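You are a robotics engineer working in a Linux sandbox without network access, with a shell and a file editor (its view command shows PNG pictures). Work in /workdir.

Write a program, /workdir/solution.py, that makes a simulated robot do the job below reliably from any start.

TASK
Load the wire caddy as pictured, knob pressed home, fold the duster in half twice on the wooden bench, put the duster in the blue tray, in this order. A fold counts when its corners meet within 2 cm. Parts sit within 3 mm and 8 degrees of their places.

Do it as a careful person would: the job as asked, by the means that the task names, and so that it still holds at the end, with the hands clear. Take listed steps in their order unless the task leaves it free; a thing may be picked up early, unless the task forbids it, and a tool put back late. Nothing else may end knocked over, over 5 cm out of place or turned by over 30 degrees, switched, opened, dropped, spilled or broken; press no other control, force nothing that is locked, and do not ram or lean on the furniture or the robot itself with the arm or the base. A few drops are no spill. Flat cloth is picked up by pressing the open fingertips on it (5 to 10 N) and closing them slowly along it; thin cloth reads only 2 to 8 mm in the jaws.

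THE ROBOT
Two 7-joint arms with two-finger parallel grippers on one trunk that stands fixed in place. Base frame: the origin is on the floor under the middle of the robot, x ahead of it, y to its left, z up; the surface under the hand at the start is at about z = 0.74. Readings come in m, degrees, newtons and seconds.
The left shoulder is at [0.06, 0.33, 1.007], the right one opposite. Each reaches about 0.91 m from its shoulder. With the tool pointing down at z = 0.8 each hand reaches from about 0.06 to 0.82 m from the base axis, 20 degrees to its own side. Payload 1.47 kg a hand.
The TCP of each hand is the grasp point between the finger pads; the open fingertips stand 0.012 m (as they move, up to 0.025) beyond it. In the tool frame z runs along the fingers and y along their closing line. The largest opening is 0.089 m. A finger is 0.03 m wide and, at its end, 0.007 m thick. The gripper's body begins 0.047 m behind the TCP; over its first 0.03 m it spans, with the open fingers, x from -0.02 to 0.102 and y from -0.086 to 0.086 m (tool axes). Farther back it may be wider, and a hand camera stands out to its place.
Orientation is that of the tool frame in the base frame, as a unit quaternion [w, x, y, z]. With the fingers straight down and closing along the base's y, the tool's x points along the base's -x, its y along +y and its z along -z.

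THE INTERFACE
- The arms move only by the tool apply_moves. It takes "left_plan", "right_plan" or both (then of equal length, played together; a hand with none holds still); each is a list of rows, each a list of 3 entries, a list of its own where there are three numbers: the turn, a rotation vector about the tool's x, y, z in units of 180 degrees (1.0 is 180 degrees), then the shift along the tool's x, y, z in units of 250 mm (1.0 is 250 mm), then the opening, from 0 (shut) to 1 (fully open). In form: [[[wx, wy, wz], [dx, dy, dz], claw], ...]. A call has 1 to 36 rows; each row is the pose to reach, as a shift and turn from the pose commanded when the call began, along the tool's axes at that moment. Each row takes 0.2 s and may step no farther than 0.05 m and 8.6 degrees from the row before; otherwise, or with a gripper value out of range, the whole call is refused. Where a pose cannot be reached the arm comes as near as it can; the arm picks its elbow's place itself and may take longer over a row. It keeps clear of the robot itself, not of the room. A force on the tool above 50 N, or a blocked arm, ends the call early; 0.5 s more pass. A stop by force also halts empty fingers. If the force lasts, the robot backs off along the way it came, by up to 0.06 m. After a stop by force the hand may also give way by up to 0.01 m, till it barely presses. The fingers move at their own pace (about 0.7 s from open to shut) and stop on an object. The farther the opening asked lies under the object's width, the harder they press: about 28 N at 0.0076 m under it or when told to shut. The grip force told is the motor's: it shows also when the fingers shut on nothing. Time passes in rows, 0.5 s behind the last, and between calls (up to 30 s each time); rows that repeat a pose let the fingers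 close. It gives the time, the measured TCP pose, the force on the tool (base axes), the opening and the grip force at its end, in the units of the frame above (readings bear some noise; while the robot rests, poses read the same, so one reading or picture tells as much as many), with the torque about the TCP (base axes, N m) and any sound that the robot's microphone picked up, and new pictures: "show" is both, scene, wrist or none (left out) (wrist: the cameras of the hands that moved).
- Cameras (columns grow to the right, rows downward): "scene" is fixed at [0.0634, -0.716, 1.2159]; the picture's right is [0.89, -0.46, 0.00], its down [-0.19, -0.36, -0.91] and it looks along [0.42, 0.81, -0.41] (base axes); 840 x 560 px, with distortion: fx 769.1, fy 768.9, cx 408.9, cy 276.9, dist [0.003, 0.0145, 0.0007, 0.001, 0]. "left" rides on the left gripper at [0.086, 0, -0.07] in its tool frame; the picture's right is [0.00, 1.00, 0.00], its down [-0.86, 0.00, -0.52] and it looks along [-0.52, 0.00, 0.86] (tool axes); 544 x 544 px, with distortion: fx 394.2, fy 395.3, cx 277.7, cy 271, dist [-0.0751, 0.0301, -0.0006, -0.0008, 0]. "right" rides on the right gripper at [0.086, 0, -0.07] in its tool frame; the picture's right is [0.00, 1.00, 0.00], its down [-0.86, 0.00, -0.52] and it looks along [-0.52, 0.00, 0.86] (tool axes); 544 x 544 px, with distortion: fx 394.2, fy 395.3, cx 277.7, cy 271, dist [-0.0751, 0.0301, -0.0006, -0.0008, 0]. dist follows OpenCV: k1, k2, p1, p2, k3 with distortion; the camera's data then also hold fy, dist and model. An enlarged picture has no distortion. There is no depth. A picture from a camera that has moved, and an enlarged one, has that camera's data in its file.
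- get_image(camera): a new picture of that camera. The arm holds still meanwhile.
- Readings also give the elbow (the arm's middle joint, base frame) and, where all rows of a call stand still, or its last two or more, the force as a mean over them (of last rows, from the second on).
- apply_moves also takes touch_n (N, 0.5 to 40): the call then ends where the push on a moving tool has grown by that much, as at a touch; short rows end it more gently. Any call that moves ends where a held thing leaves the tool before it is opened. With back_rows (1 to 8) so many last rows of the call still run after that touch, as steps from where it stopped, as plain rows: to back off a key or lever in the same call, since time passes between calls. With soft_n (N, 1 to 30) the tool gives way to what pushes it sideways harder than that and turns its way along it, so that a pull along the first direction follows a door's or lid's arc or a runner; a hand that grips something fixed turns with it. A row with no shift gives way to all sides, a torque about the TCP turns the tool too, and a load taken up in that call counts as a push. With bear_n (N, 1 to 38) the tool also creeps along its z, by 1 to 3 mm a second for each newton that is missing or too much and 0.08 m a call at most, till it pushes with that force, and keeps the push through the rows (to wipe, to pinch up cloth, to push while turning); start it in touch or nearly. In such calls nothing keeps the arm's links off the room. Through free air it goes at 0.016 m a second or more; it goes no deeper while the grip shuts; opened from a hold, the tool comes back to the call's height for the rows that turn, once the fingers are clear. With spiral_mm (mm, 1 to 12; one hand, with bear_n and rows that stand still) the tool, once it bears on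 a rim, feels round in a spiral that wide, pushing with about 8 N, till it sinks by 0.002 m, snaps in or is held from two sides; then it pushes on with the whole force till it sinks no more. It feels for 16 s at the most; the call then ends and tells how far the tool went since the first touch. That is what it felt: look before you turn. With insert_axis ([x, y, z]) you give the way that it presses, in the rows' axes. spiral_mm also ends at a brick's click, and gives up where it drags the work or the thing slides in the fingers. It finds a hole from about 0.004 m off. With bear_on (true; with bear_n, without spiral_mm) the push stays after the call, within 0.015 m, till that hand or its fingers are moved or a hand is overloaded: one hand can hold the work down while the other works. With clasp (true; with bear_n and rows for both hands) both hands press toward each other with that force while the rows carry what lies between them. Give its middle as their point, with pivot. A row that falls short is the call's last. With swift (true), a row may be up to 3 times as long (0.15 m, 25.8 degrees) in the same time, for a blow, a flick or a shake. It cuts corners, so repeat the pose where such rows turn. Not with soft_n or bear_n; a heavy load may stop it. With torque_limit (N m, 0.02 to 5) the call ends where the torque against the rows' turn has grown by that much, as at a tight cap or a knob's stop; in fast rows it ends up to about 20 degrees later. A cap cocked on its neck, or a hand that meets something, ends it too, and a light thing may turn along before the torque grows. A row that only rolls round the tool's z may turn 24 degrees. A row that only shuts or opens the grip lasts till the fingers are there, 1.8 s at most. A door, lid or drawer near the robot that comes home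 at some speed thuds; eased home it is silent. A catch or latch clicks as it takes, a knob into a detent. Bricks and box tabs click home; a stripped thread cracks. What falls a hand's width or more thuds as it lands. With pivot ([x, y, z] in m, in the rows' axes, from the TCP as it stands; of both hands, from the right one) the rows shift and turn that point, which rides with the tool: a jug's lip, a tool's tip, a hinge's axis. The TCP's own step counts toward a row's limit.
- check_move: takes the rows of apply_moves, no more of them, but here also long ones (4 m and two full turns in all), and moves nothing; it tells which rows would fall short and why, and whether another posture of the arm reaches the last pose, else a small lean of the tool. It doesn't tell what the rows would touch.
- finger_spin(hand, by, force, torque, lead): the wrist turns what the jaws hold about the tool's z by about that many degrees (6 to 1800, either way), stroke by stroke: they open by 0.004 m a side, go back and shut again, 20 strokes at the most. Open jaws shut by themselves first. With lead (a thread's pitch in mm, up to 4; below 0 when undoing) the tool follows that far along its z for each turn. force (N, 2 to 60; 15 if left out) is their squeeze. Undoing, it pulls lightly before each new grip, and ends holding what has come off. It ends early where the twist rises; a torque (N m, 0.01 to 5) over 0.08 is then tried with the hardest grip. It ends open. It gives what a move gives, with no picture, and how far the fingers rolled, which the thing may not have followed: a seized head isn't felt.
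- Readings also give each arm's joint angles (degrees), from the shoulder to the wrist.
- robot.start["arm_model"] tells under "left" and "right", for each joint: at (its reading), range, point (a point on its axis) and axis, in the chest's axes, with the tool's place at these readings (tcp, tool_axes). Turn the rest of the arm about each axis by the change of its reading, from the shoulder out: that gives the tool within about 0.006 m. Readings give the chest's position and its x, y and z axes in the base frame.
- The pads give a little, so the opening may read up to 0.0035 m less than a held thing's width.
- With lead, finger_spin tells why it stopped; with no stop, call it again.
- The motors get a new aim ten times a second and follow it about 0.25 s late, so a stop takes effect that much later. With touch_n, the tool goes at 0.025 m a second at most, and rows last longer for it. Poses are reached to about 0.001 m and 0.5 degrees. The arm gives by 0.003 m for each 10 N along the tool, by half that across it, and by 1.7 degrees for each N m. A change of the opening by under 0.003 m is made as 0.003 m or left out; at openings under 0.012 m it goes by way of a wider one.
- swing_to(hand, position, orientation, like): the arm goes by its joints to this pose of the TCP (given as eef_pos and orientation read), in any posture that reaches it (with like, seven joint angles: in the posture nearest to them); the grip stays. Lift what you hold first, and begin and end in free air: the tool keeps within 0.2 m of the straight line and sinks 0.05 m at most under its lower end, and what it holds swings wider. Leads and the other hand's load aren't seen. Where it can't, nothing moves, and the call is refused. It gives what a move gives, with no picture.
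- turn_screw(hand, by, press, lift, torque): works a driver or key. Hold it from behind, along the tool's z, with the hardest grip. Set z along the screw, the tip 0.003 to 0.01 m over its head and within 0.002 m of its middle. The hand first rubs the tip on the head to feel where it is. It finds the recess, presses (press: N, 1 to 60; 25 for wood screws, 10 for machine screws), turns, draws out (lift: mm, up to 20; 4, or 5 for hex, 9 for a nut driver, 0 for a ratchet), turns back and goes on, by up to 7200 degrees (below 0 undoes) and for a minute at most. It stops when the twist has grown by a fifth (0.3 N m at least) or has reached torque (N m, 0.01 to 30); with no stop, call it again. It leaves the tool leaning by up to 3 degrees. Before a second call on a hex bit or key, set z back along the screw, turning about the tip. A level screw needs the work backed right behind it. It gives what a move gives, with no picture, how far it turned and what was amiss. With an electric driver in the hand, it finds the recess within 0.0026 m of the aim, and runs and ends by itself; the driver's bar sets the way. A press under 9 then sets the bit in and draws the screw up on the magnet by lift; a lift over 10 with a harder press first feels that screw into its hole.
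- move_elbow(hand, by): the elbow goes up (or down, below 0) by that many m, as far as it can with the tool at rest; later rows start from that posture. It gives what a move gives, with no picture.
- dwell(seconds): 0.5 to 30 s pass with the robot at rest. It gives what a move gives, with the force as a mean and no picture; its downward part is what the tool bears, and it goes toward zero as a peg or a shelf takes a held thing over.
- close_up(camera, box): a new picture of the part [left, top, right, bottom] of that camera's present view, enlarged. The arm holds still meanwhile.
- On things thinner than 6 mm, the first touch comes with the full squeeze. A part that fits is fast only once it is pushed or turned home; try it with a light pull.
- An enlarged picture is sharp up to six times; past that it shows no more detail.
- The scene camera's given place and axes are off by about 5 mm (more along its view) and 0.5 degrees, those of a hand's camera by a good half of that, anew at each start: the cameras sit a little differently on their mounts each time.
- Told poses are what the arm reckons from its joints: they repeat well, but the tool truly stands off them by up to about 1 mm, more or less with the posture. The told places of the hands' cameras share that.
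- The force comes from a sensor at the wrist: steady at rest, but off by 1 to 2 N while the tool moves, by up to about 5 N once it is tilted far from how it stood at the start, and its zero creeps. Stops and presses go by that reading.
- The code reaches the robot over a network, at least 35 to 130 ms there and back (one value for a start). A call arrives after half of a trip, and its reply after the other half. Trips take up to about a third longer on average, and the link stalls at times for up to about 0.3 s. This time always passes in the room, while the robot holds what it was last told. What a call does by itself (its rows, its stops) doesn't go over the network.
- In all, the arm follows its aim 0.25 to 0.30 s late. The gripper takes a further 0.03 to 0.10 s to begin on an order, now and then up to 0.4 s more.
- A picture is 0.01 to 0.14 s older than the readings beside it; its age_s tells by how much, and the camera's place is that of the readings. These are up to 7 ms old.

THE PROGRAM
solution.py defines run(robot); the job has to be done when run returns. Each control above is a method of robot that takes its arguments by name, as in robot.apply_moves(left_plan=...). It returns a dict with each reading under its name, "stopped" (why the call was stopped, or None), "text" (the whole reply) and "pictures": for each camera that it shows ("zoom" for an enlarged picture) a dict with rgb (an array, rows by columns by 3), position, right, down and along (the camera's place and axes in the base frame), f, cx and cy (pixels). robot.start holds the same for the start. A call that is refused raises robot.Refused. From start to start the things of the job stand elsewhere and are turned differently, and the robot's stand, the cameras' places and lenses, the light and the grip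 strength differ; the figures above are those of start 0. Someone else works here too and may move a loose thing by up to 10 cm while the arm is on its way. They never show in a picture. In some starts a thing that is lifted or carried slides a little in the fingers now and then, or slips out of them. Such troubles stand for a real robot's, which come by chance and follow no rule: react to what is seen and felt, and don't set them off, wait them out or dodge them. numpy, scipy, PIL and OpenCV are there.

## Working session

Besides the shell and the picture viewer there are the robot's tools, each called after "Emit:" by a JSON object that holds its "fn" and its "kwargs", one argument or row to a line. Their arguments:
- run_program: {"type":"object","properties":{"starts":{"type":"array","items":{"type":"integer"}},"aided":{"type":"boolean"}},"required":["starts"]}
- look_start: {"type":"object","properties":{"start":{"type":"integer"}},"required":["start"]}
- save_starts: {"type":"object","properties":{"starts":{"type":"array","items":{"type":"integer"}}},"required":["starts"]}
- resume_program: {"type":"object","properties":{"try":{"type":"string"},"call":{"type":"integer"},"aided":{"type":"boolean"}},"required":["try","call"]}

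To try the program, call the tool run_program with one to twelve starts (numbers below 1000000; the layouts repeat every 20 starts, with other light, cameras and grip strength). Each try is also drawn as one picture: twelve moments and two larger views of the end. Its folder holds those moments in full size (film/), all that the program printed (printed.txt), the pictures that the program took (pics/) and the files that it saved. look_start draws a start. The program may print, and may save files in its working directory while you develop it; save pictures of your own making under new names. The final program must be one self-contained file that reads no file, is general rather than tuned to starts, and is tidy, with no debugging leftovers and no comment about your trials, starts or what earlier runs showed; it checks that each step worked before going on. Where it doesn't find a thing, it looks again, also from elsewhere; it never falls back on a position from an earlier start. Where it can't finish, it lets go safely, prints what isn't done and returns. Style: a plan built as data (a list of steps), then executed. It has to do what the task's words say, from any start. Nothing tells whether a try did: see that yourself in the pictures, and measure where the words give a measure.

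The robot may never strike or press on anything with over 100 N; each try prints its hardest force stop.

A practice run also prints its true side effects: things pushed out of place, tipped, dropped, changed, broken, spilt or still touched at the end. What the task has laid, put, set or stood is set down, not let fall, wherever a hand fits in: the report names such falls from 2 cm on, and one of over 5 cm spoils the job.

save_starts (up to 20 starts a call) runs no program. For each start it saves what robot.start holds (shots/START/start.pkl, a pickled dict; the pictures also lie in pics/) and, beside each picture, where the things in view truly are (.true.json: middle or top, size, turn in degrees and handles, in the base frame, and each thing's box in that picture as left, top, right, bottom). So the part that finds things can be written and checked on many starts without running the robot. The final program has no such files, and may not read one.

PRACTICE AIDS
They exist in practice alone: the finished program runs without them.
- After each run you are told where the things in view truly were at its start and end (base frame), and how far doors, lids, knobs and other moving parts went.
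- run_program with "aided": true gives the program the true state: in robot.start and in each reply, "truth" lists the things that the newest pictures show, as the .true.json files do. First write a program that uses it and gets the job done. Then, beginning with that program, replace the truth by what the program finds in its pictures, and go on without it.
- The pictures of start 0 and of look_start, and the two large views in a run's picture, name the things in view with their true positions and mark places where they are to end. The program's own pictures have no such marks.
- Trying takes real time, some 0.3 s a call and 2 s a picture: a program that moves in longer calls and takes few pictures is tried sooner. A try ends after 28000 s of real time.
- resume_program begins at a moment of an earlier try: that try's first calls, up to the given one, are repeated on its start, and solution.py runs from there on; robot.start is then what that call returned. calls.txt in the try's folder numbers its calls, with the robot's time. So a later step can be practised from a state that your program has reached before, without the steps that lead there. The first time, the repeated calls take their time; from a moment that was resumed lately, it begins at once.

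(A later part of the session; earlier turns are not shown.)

View /workdir/tmp/a.png

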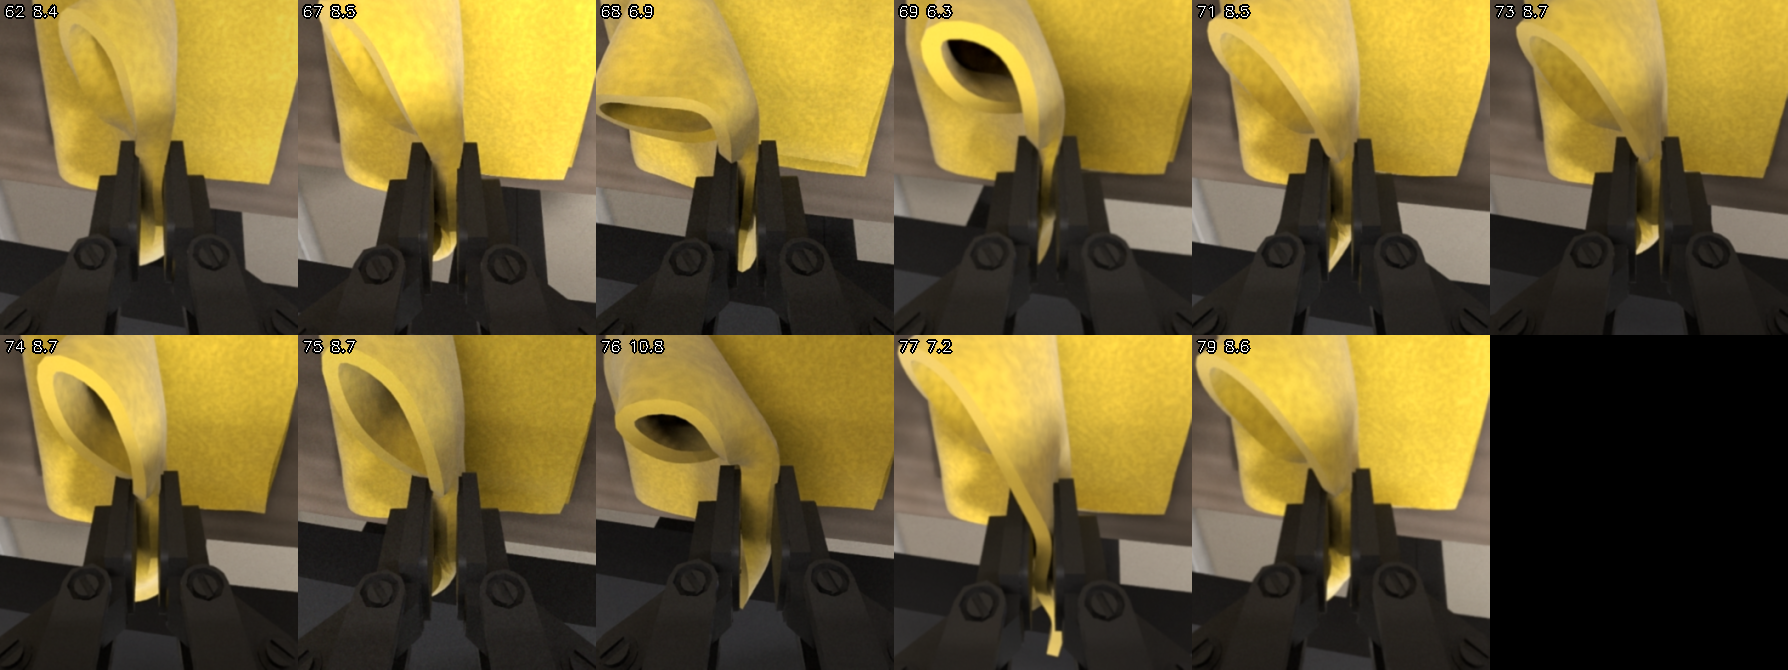

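```bash
cd /workdir/dev; wc -l src/*.py; cat src/60_duster.py
```

```text
  150 src/10_geometry.py
  308 src/20_view.py
  195 src/30_find.py
  179 src/40_rig.py
  337 src/50_caddy.py
  467 src/60_duster.py
   60 src/70_run.py
 1696 total
# ---------------------------------------------------------------- finding the duster and the tray

DUSTER_SIDE = 0.266
FLAT, HALF, QUARTER = (0.269, 0.269), (0.138, 0.270), (0.135, 0.137)
LAYER = 0.005
TRAY_SIDE, TRAY_FLOOR, TRAY_RIM = 0.215, 0.744, 0.765
SPACING = 0.002

Corner = namedtuple("Corner", "index at ahead behind flaw")


def square_to(angle):
    """The heading nearest to straight ahead among those square or parallel to this one."""
    return wrap(4 * angle) / 4


class Cloth:
    """The duster's outline on the bench, anticlockwise and evenly spaced, and the rectangle round it."""

    def __init__(self, outline, creased):
        self.creased, self.smooth = creased, creased < 0.015
        if cv2.contourArea(np.float32(outline), True) < 0:
            outline = outline[::-1]
        outline = ndimage.gaussian_filter1d(outline, 1.5, axis=0, mode="wrap")
        along = np.r_[0, np.cumsum(length(np.roll(outline, -1, 0) - outline))]
        stations = np.arange(0, along[-1], SPACING)
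        self.outline = np.stack([np.interp(stations, along[:-1], outline[:, k], period=along[-1]) for k in (0, 1)]
                                + [0 * stations], 1)
        self.area = area_of(outline)
        middle, angle, _ = rectangle_of(outline)
        self.frame = Pose(point(middle, 0), turn(Z * square_to(angle)))
        self.size = np.ptp(self.frame.into(self.outline), axis=0)[:2]

    def corner(self, far, left):
        """The outline's outermost point toward one corner of the rectangle; far and left are 1 or -1."""
        return self.outline[(self.frame.into(self.outline) @ [far, left, 0]).argmax()]

    def rim(self, outward, beside):
        """The outline's outermost point in a direction, on the line through a point."""
        abreast = self.outline[abs((self.outline - beside) @ np.cross(Z, outward)) < 0.012]
        reach = (abreast - beside) @ outward
        return point(beside, 0) + outward * np.median(reach[reach > reach.max() - 0.01])

    def sides(self):
        """The widths at both ends along x, then those along y."""
        widths = []
        for way, other, extent in ((0, 1, self.size[1]), (1, 0, self.size[0])):
            outward = self.frame.axes[:, way]
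            for end in (1, -1):
                beside = self.frame.at + self.frame.axes[:, other] * end * max(extent / 2 - 0.025, 0)
                widths.append((self.rim(outward, beside) - self.rim(-outward, beside)) @ outward)
        return np.reshape(widths, (2, 2))

    def is_block(self, size, slack=0.012):
        """Whether it lies as a full, smooth rectangle of this size along x and y."""
        gaps = [length(self.corner(*signs) - self.frame.out(point(self.size / 2 * signs, 0)))
                for signs in ((1, 1), (1, -1), (-1, 1), (-1, -1))]
        return (np.all(abs(self.sides().T - size) < slack) and np.all(self.size < np.add(size, 2 * slack))
                and max(gaps) < 0.022 and self.smooth)

    def corners(self):
        """Points of the outline that could be the cloth's own corners: sharp and about square."""
        count = len(self.outline)
        ahead, behind = (unit(np.roll(self.outline, -way * 12, 0) - self.outline) for way in (1, -1))
        angles = np.degrees(np.arctan2(np.cross(ahead, behind)[:, 2], (ahead * behind).sum(1))) % 360
        found = []
        for index in np.flatnonzero((angles < 128) & (angles == ndimage.minimum_filter1d(angles, 17, mode="wrap"))):
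            arms = [self.outline[(index + way * np.arange(4, 15)) % count] for way in (1, -1)]
            ways = [unit(arm[-3:].mean(0) - arm[:3].mean(0)) for arm in arms]
            angle = np.degrees(np.arccos(ways[0] @ ways[1]))
            if 25 < angle < 140:
                meet = np.linalg.solve(np.stack([ways[0], -ways[1]], 1)[:2], (arms[1].mean(0) - arms[0].mean(0))[:2])
                blunt = length(arms[0].mean(0) + meet[0] * ways[0] - self.outline[index])
                found.append(Corner(index, self.outline[index], *ways, abs(angle - 90) / 20 + blunt / 0.002))
        return found

    def hems(self):
        """Pairs of corners with one whole side of the cloth between them, the likeliest first."""
        pairs = []
        for first in self.corners():
            for second in self.corners():
                along = (second.index - first.index) % len(self.outline) * SPACING
                chord = second.at - first.at
                if 0.21 < along < 0.30 and 0.15 < length(chord) < DUSTER_SIDE + 0.012:
                    flaw = first.flaw + second.flaw + abs(along - DUSTER_SIDE) / 0.012
                    pairs.append((flaw + 2 * abs(unit(chord)[0]) + (chord[1] < 0), first, second))
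        return sorted(pairs, key=lambda pair: pair[0])

    def shows_in(self, view, near, z):
        """Whether the view shows the outline round a point where it was."""
        inward = np.cross(Z, unit(np.roll(self.outline, -3, 0) - np.roll(self.outline, 3, 0)))
        close = length(self.outline[:, :2] - near[:2]) < 0.045
        margin = 0.008 if self.smooth else 0.016
        inside, outside = (self.outline[close] + way * margin * inward[close] + Z * z for way in (1, -1))
        return share_painted(view, "duster", inside) > 0.7 and share_painted(view, "duster", outside, False) < 0.35


def find_cloth(view, middle, z):
    """The duster as the view shows it at height z, and whether all of it is in the picture."""
    plan = Map(view, middle, 0.36, z, 0.001)
    patches = plan.patches(plan.of(painted(view, "duster")) > 0.5, thinnest=0.004, gaps=0.004)
    if not patches or area_of(patches[0]) < 0.005:
        return None, False
    inside = cv2.fillPoly(np.zeros(plan.seen.shape, np.uint8), [np.int32((patches[0] - plan.origin)[:, ::-1] / 0.001)], 1)
    inside = cv2.erode(inside, plan.disc(0.024)) > 0
    shade = plan.of(np.log(view.rgb[..., 1] + 15))
    creases = cv2.morphologyEx(shade, cv2.MORPH_BLACKHAT, plan.disc(0.006)) > 0.12
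    cloth = Cloth(patches[0], (creases & inside).sum() / max(inside.sum(), 1))
    halo = cloth.outline + 0.006 * unit(cloth.outline - cloth.frame.at) + Z * z
    return cloth, view.sees(halo).mean() > 0.99


def find_tray(view, middle, jig):
    """The tray's frame, on its floor; the fingers and the duster may hide a part of it."""
    plan = Map(view, middle, 0.36, TRAY_RIM, 0.003)
    blue = plan.of(painted(view, "blue", True)) * (jig.floor(plan.points, 0.02) == BENCH_Z)
    hidden = cv2.dilate(plan.of(painted(view, "duster", True) | (view.value < 45)), plan.disc(0.006))
    other = plan.seen * (1 - blue) * (1 - hidden)
    offsets = np.stack(np.meshgrid(*[np.arange(-56, 57) * plan.cell] * 2, [0], indexing="ij"), -1)[:, :, 0]
    best, best_merit = None, 0.2
    for angle in range(-44, 45, 2):
        square = np.clip((TRAY_SIDE / 2 - abs(offsets @ turn(Z * angle)).max(-1)) / plan.cell + 0.5, 0, 1)
        merit = cv2.filter2D(blue - 3 * other, -1, square / square.sum(), borderType=cv2.BORDER_CONSTANT)
        merit -= 0.1 * length(plan.points[..., :2] - middle[:2])
        if merit.max() > best_merit:
            best_merit = merit.max()
            best = Pose(point(plan.points.reshape(-1, 3)[merit.argmax()], TRAY_FLOOR), turn(Z * angle))
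    return best


# ---------------------------------------------------------------- folding

CLEAR_Z = 0.90
LANDING_TILTS = (22, 18, 14, 10, 6)
PINCH_HOVER, PINCH_OPENING, PINCH_BITE, PINCH_WIDTH = 0.06, 0.040, 0.028, 0.002
PINCH_TILT, PINCH_FORCE = 4, 7
TRAY_LOOKOUTS = [(-0.04, -0.64), (0.0, -0.48), (0.0, -0.76), (0.12, -0.62)]

Grip = namedtuple("Grip", "hand inward inset")
Scoop = namedtuple("Scoop", "layers height bite tilt least")
TWO_LAYERS = Scoop(layers=2, height=0.009, bite=0.032, tilt=28, least=0.0055)
FOUR_LAYERS = Scoop(layers=3, height=0.016, bite=0.044, tilt=42, least=0.0078)


def pointing(direction, tilt):
    """The lean that tilts the fingers toward a level direction."""
    return np.cross(direction, Z) * tilt


def by_tips(tips, yaw, lean=np.zeros(3), width=0.008):
    """The hand's pose with its fingertips at a point."""
    return along_fingers(Pose(tips, tool_axes(yaw, lean)), -tip_reach(width))


def tips_of(hand):
    return along_fingers(hand, tip_reach(0.008)).at


def pinch_pose(side, edge, inward, yaw):
    """The inner finger over the cloth, the outer one just beyond its edge; leaned sideways if that is far to reach."""
    tips = point(edge + inward * (PINCH_BITE - PINCH_OPENING / 2), BENCH_Z + LAYER + 0.002)
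    hands = [by_tips(tips, yaw, pointing(inward, PINCH_TILT) + inward * sideways, PINCH_OPENING)
             for sideways in (0, 3, -3, 6, -6, 9, -9)]
    return min(hands, key=lambda hand: strain(side, hand.moved(Z * PINCH_HOVER)))


def scoop_stages(edge, inward, yaw, scoop):
    """Poses and openings by which one finger pins a stack while the other slides under its edge."""
    for width in np.linspace(scoop.bite + 0.010, scoop.height / np.sin(np.radians(scoop.tilt)) - 0.007, 11):
        tilt = np.arcsin(scoop.height / (width + 0.007))
        tips = point(edge + inward * (scoop.bite - width / 2 * np.cos(tilt)), BENCH_Z + scoop.height - width / 2 * np.sin(tilt))
        yield by_tips(tips, yaw, pointing(inward, np.degrees(tilt)), width), width


class Folder:
    """Spreads the duster, folds it and lays it in the tray."""

    def __init__(self, rig, loader):
        self.rig, self.loader = rig, loader
        self.tray, self.last_seen = None, None

    # ---- looking

    def park(self, *sides):
        for side in sides:
            if not self.rig.is_at(side, PARKED[side], 0.03):
                self.rig.move(side, *self.rig.way_over(side, PARKED[side], CLEAR_Z + 0.04))

    def look_down(self, side, xy):
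        """A view from straight above a point, the other hand out of the way."""
        rig, lookout = self.rig, camera_over(point(xy, BENCH_Z) - X * 0.08, 0.46, -180, 10)
        self.park(*set(SHOULDERS) - {side})
        if not rig.is_at(side, lookout, 0.07):
            rig.opening[side] = FULL_WIDTH
            rig.move(side, *rig.way_over(side, lookout, CLEAR_Z))
        return rig.look(side)

    def see_tray(self):
        jig = self.loader.jig
        known = [] if self.tray is None else [self.tray.at[:2]]
        for xy in known + [jig.board.at[:2] + offset for offset in TRAY_LOOKOUTS]:
            view = self.look_down("right", xy)
            self.tray = find_tray(view, xy, jig)
            if self.tray is not None:
                return view
        raise Setback("the tray is not in sight")

    def spot(self):
        """The middle of the free bench between the board, the tray, the leaflet and the front edge."""
        board = self.loader.jig.board.at
        left, right = board[1] - BOARD_HALF[0], self.tray.at[1] + 0.54 * TRAY_SIDE
        spot = np.array([board[0] - 0.022, max((left + right) / 2, left - 0.21), 0])
        farthest = by_tips(spot + [0.145, -0.105, BENCH_Z + PINCH_HOVER], 90)
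        return spot - X * min(strain("right", farthest), 0.016)

    def see(self, layers=1):
        """The duster's whole outline."""
        if self.tray is None:
            self.see_tray()
        xy = self.spot() if self.last_seen is None else self.last_seen
        others = [self.spot() + Y * shift for shift in (0.0, -0.3, 0.25)]
        for _ in range(6):
            view = self.look_down("left" if xy[1] > -0.12 else "right", xy)
            cloth, whole = find_cloth(view, xy, BENCH_Z + layers * LAYER)
            if cloth is None and not others:
                break
            if whole or cloth is not None and length(cloth.frame.at[:2] - xy[:2]) < 0.02:
                self.last_seen = cloth.frame.at
                return cloth
            xy = others.pop(0) if cloth is None else cloth.frame.at
        raise Setback("the duster is not in sight")

    # ---- handling

    def carry(self, ways, step=0.03):
        if not self.rig.play(ways, step):
            raise Setback(f"the hands were stopped ({self.rig.state['stopped']})")
        for side, way in ways.items():
            if not self.rig.is_at(side, way[-1], 0.025):
                raise Setback(f"the {side} hand does not reach {np.round(way[-1].at, 2)}")

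    def holding(self, sides, least=PINCH_WIDTH):
        if min(self.rig.width(side) for side in sides) < least:
            raise Setback("the duster is not in the fingers")

    def come_down(self, cloth, hands, opening, layers, force):
        """Brings the open hands to their poses at the duster's edge, after a last look at it."""
        rig = self.rig
        self.park(*set(SHOULDERS) - set(hands))
        hovers = {side: hand.moved(Z * PINCH_HOVER) for side, hand in hands.items()}
        rig.opening.update({side: opening for side in hands})
        self.carry({side: [rig.pose(side).at_height(max(CLEAR_Z, rig.pose(side).at[2])), hover.at_height(CLEAR_Z), hover]
                    for side, hover in hovers.items()}, ROW_STEP)
        if not all(rig.is_at(side, hover, 0.005) for side, hover in hovers.items()):
            self.carry({side: [hover] for side, hover in hovers.items()})
        for side, hover in hovers.items():
            if not rig.is_at(side, hover, 0.008):
                raise Setback(f"the {side} hand does not reach the duster")
            if not cloth.shows_in(rig.look(side), tips_of(hover), BENCH_Z + layers * LAYER):
                raise Setback("the duster is no longer where it was")
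        self.carry({side: [hand.moved(Z * 0.025)] for side, hand in hands.items()}, 0.02)
        rig.play({side: [hand] for side, hand in hands.items()}, 0.005, touch_n=force)

    def pinch(self, cloth, grips):
        """Takes a single layer: the outer finger sweeps it against the inner one, which keeps its place."""
        self.come_down(cloth, {side: grip.hand for side, grip in grips.items()}, PINCH_OPENING, 1, PINCH_FORCE)
        widths = [PINCH_OPENING] * 2 + list(np.linspace(PINCH_OPENING, 0, 8)[1:]) + [0] * 2
        creep = {side: [grip.inward * (PINCH_OPENING - max(width, LAYER)) / 2 for width in widths]
                 for side, grip in grips.items()}
        self.rig.fingers({side: widths for side in grips}, creep, bear_n=PINCH_FORCE)
        self.holding(grips)

    def scoop(self, cloth, side, inward, scoop):
        """Takes all layers of the folded duster together, near the middle of one end."""
        rig, ahead = self.rig, cloth.frame.axes[:, 0]
        stages = list(scoop_stages(cloth.rim(-inward, cloth.frame.at - ahead * 0.012), inward, heading(-ahead), scoop))
        self.come_down(cloth, {side: stages[0][0]}, stages[0][1], scoop.layers, 12)
        rig.apply({side + "_plan": [rig.row(side, *stage) for stage in stages[1:]]}, {})
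        rig.fingers({side: [0.004, 0, 0]})
        self.holding([side], scoop.least)

    def release(self, sides, opening=0.036):
        """Opens the fingers and draws them out along their length."""
        rig = self.rig
        rig.fingers({side: [0.6 * opening, opening, opening] for side in sides})
        outs = {side: along_fingers(rig.pose(side), -0.05) for side in sides}
        rig.play({side: [along_fingers(out, 0.025), out, out.at_height(max(CLEAR_Z, out.at[2]))]
                  for side, out in outs.items()}, 0.02)

    def recover(self):
        """After a setback: lowers what the hands still hold onto the bench, and lets go."""
        rig = self.rig
        shut = [side for side in SHOULDERS if rig.opening[side] == 0]
        if any(rig.width(side) > PINCH_WIDTH for side in shut):
            rig.play({side: [rig.pose(side).at_height(min(rig.pose(side).at[2], BENCH_Z + 0.055))] for side in shut}, 0.02)
        if shut:
            self.release(shut)

    # ---- spreading

    def has_room(self, side, hand, width=PINCH_OPENING):
        rim = np.concatenate(face_edges([TRAY_SIDE / 2] * 2, TRAY_RIM - TRAY_FLOOR, (40, 40), 0))[:, 0]
        obstacles = np.concatenate([self.loader.fixtures(), self.tray.out(rim)])
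        return (strain(side, hand.moved(Z * PINCH_HOVER)) < 0.004 and wrist_free(side, hand, 165)
                and self.loader.clearance(hand.moved(Z * 0.003), width, obstacles) > 0)

    def corner_grip(self, side, corner, hem, chord):
        """A grip on a corner by the hem that leaves it, or None if the hand has no room there."""
        other = corner.behind if hem is corner.ahead else corner.ahead
        middle = heading(corner.at[:2] - SHOULDERS[side]) - 180
        for inset, swing in ((0.024, 30), (0.030, 15), (0.036, 10)):
            yaw = heading(chord) + np.clip(wrap(heading(hem) - heading(chord)), -swing, swing)
            yaw = middle + np.clip(wrap(yaw - middle), -160, 160)
            inward = toward(yaw + 90) * np.sign(toward(yaw + 90) @ (other - hem * (other @ hem)))
            hand = pinch_pose(side, corner.at + hem * inset, inward, yaw)
            if self.has_room(side, hand):
                return Grip(hand, inward, inset)
        return None

    def lay_out(self, cloth, grips):
        """Lifts the duster by two corners till it hangs free, and draws it out flat on the bench."""
        self.pinch(cloth, grips)
        spot, hang = self.spot(), 0.230

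        def stretched(x, height):
            return {side: by_tips(spot + [x, way * (0.128 - grips[side].inset), BENCH_Z + height], -180 + way * 90)
                    for side, way in (("left", 1), ("right", -1))}

        near = -0.121
        lifted = {side: self.rig.pose(side).moved(Z * 0.08) for side in grips}
        stages = [lifted, stretched(-0.02, hang + 0.045), stretched(near, hang + 0.02)]
        self.carry({side: [stage[side] for stage in stages] for side in grips})
        self.holding(grips)
        stages = [stretched(near, hang), stretched(near + hang - 0.02, 0.03), stretched(near + hang, 0.012)]
        self.carry({side: [stage[side] for stage in stages] for side in grips}, 0.016)
        self.last_seen = spot
        self.release(grips)

    def drag(self, cloth, corner, goal):
        """Draws the duster along the bench by one corner, with whichever hand can take it."""
        for side in sorted(SHOULDERS, key=lambda side: length(corner.at[:2] - SHOULDERS[side])):
            for hem in (corner.ahead, corner.behind):
                grip = self.corner_grip(side, corner, hem, hem)
                if grip is not None:
                    self.pinch(cloth, {side: grip})
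                    start = self.rig.pose(side)
                    end = start.moved((goal - corner.at) * [1, 1, 0])
                    self.carry({side: [start.moved(Z * 0.012), end.moved(Z * 0.012), end.moved(Z * 0.004)]}, 0.02)
                    self.last_seen = self.spot()
                    self.release([side])
                    return True
        return False

    def spread(self):
        """Gets the duster to lie flat."""
        for _ in range(6):
            cloth = self.see()
            if cloth.is_block(FLAT):
                return
            for _, first, second in cloth.hems()[:1]:
                ends = sorted([(first, first.ahead, second.at - first.at), (second, second.behind, first.at - second.at)],
                              key=lambda end: end[0].at[1])
                grips = {side: self.corner_grip(side, *end) for side, end in zip(("right", "left"), ends)}
                if all(grips.values()):
                    self.lay_out(cloth, grips)
                else:
                    self.drag(cloth, ends[0][0], self.spot() + [0.08, -0.14, 0])
        raise Setback("the duster does not lie flat")

    # ---- folding

    def fold_over(self, cloth, sides, way, layers, overhang):
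        """Lays the held edge on the opposite one; it falls beyond the fingertips by the overhang."""
        rig = self.rig
        starts = {side: rig.pose(side) for side in sides}
        goals = {side: cloth.rim(way, tips_of(start)) for side, start in starts.items()}

        def arc(side, shares, landing):
            start, (yaw, lean) = tips_of(starts[side]), yaw_and_lean(starts[side].axes)
            end = point(goals[side] - way * overhang, BENCH_Z + layers * LAYER + 0.012)
            return [by_tips(start + (end - start) * (1 - np.cos(np.pi * share)) / 2 + Z * 0.08 * np.sin(np.pi * share),
                            yaw, (1 - share) * lean - share * pointing(way, landing)) for share in shares]

        tilts = {side: min(LANDING_TILTS, key=lambda tilt: strain(side, along_fingers(arc(side, [1], tilt)[0], -0.05)))
                 for side in sides}
        self.carry({side: arc(side, np.arange(1, 13) / 16, tilts[side]) for side in sides})
        self.holding(sides)
        for side in sides:
            goals[side] += way * self.edge_shift(rig.look(side), goals[side], way, layers)
        self.carry({side: arc(side, np.arange(13, 17) / 16, tilts[side]) for side in sides}, 0.01)
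        self.release(sides)

    @staticmethod
    def edge_shift(view, expected, way, layers):
        """How far the lying edge is beyond where it was expected."""
        across, along = np.arange(-0.05, 0.051, 0.005), np.arange(-0.03, 0.0301, 0.0005)
        points = point(expected, BENCH_Z + layers * LAYER) + across[:, None, None] * np.cross(Z, way) + along[:, None] * way
        uv = view.project(points)
        cloth = sample(np.float32(painted(view, "duster")), uv) > 0.5
        clear = (sample(view.free, uv) > 0.5).all(1) & cloth[:, :6].all(1) & ~cloth[:, -6:].any(1)
        return np.median(along[0] + cloth[clear].sum(1) * 0.0005) if clear.sum() > 2 else 0.0

    def fold_once(self):
        """Lays the far edge on the near one, with both hands."""
        cloth = self.see()
        if not cloth.is_block(FLAT):
            raise Undone("the duster does not lie flat")
        ahead, left = cloth.frame.axes[:, 0], cloth.frame.axes[:, 1]
        self.pinch(cloth, {side: Grip(pinch_pose(side, cloth.rim(ahead, cloth.corner(1, way) - left * way * 0.03), -ahead,
                                                 heading(-way * left)), -ahead, 0.03)
                           for side, way in (("left", 1), ("right", -1))})
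        self.fold_over(cloth, ("left", "right"), -ahead, 1, 0.042)

    def fold_twice(self):
        """Lays the left end on the right one."""
        cloth = self.see(2)
        if not cloth.is_block(HALF):
            raise Undone("the first fold is not even")
        self.scoop(cloth, "left", -cloth.frame.axes[:, 1], TWO_LAYERS)
        self.fold_over(cloth, ("left",), -cloth.frame.axes[:, 1], 2, 0.036)

    # ---- putting away

    def over_tray(self, y, height):
        return by_tips(self.tray.out([-0.012, y, height]), heading(-self.tray.axes[:, 0]),
                       pointing(self.tray.axes[:, 1], 36))

    def overlap(self, cloth):
        """Which points of the duster's outline lie within the tray's rim."""
        return abs(self.tray.into(cloth.outline)[:, :2]).max(1) < TRAY_SIDE / 2

    def put_in_tray(self):
        """Carries the folded duster over the tray and draws it out on the tray's floor."""
        rig, cloth = self.rig, self.see(3)
        if not cloth.is_block(QUARTER):
            raise Undone("the second fold is not even")
        self.see_tray()
        if self.overlap(cloth).all():
            return
        if self.overlap(cloth).any():
            raise Undone("the duster lies on the tray's rim")
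        self.scoop(cloth, "right", cloth.frame.axes[:, 1], FOUR_LAYERS)
        self.carry({"right": [rig.pose("right").moved(rise) for rise in ([0, 0.03, 0.07], [0, 0.04, 0.14])]}, 0.025)
        for _ in range(3):
            self.carry({"right": [self.over_tray(0.06, 0.15)]}, 0.025)
            self.holding(["right"], FOUR_LAYERS.least - 0.001)
            expected = self.tray
            self.tray = find_tray(rig.look("right"), expected.at, self.loader.jig) or expected
            if length(self.tray.at - expected.at) < 0.012:
                self.tray = expected
                break
        self.carry({"right": [self.over_tray(0.06, 0.10), self.over_tray(-0.02, 0.025), self.over_tray(-0.033, 0.014)]},
                   0.012)
        self.last_seen = self.tray.at
        upper = rig.pose("right").axes[:, 1] * np.sign(rig.pose("right").axes[2, 1])
        rig.fingers({"right": [0.016, 0.024, 0.030]}, {"right": [upper * shift for shift in (0.002, 0.006, 0.009)]})
        self.release(["right"], 0.030)

    def check_tray(self):
        cloth = find_cloth(self.see_tray(), self.tray.at, TRAY_FLOOR + 3 * LAYER)[0]
        if cloth is None or not self.overlap(cloth).all():
            raise Undone("the duster does not lie in the tray")
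        if not cloth.is_block(QUARTER):
            raise Undone("the duster has not stayed folded")
        self.park(*SHOULDERS)
```

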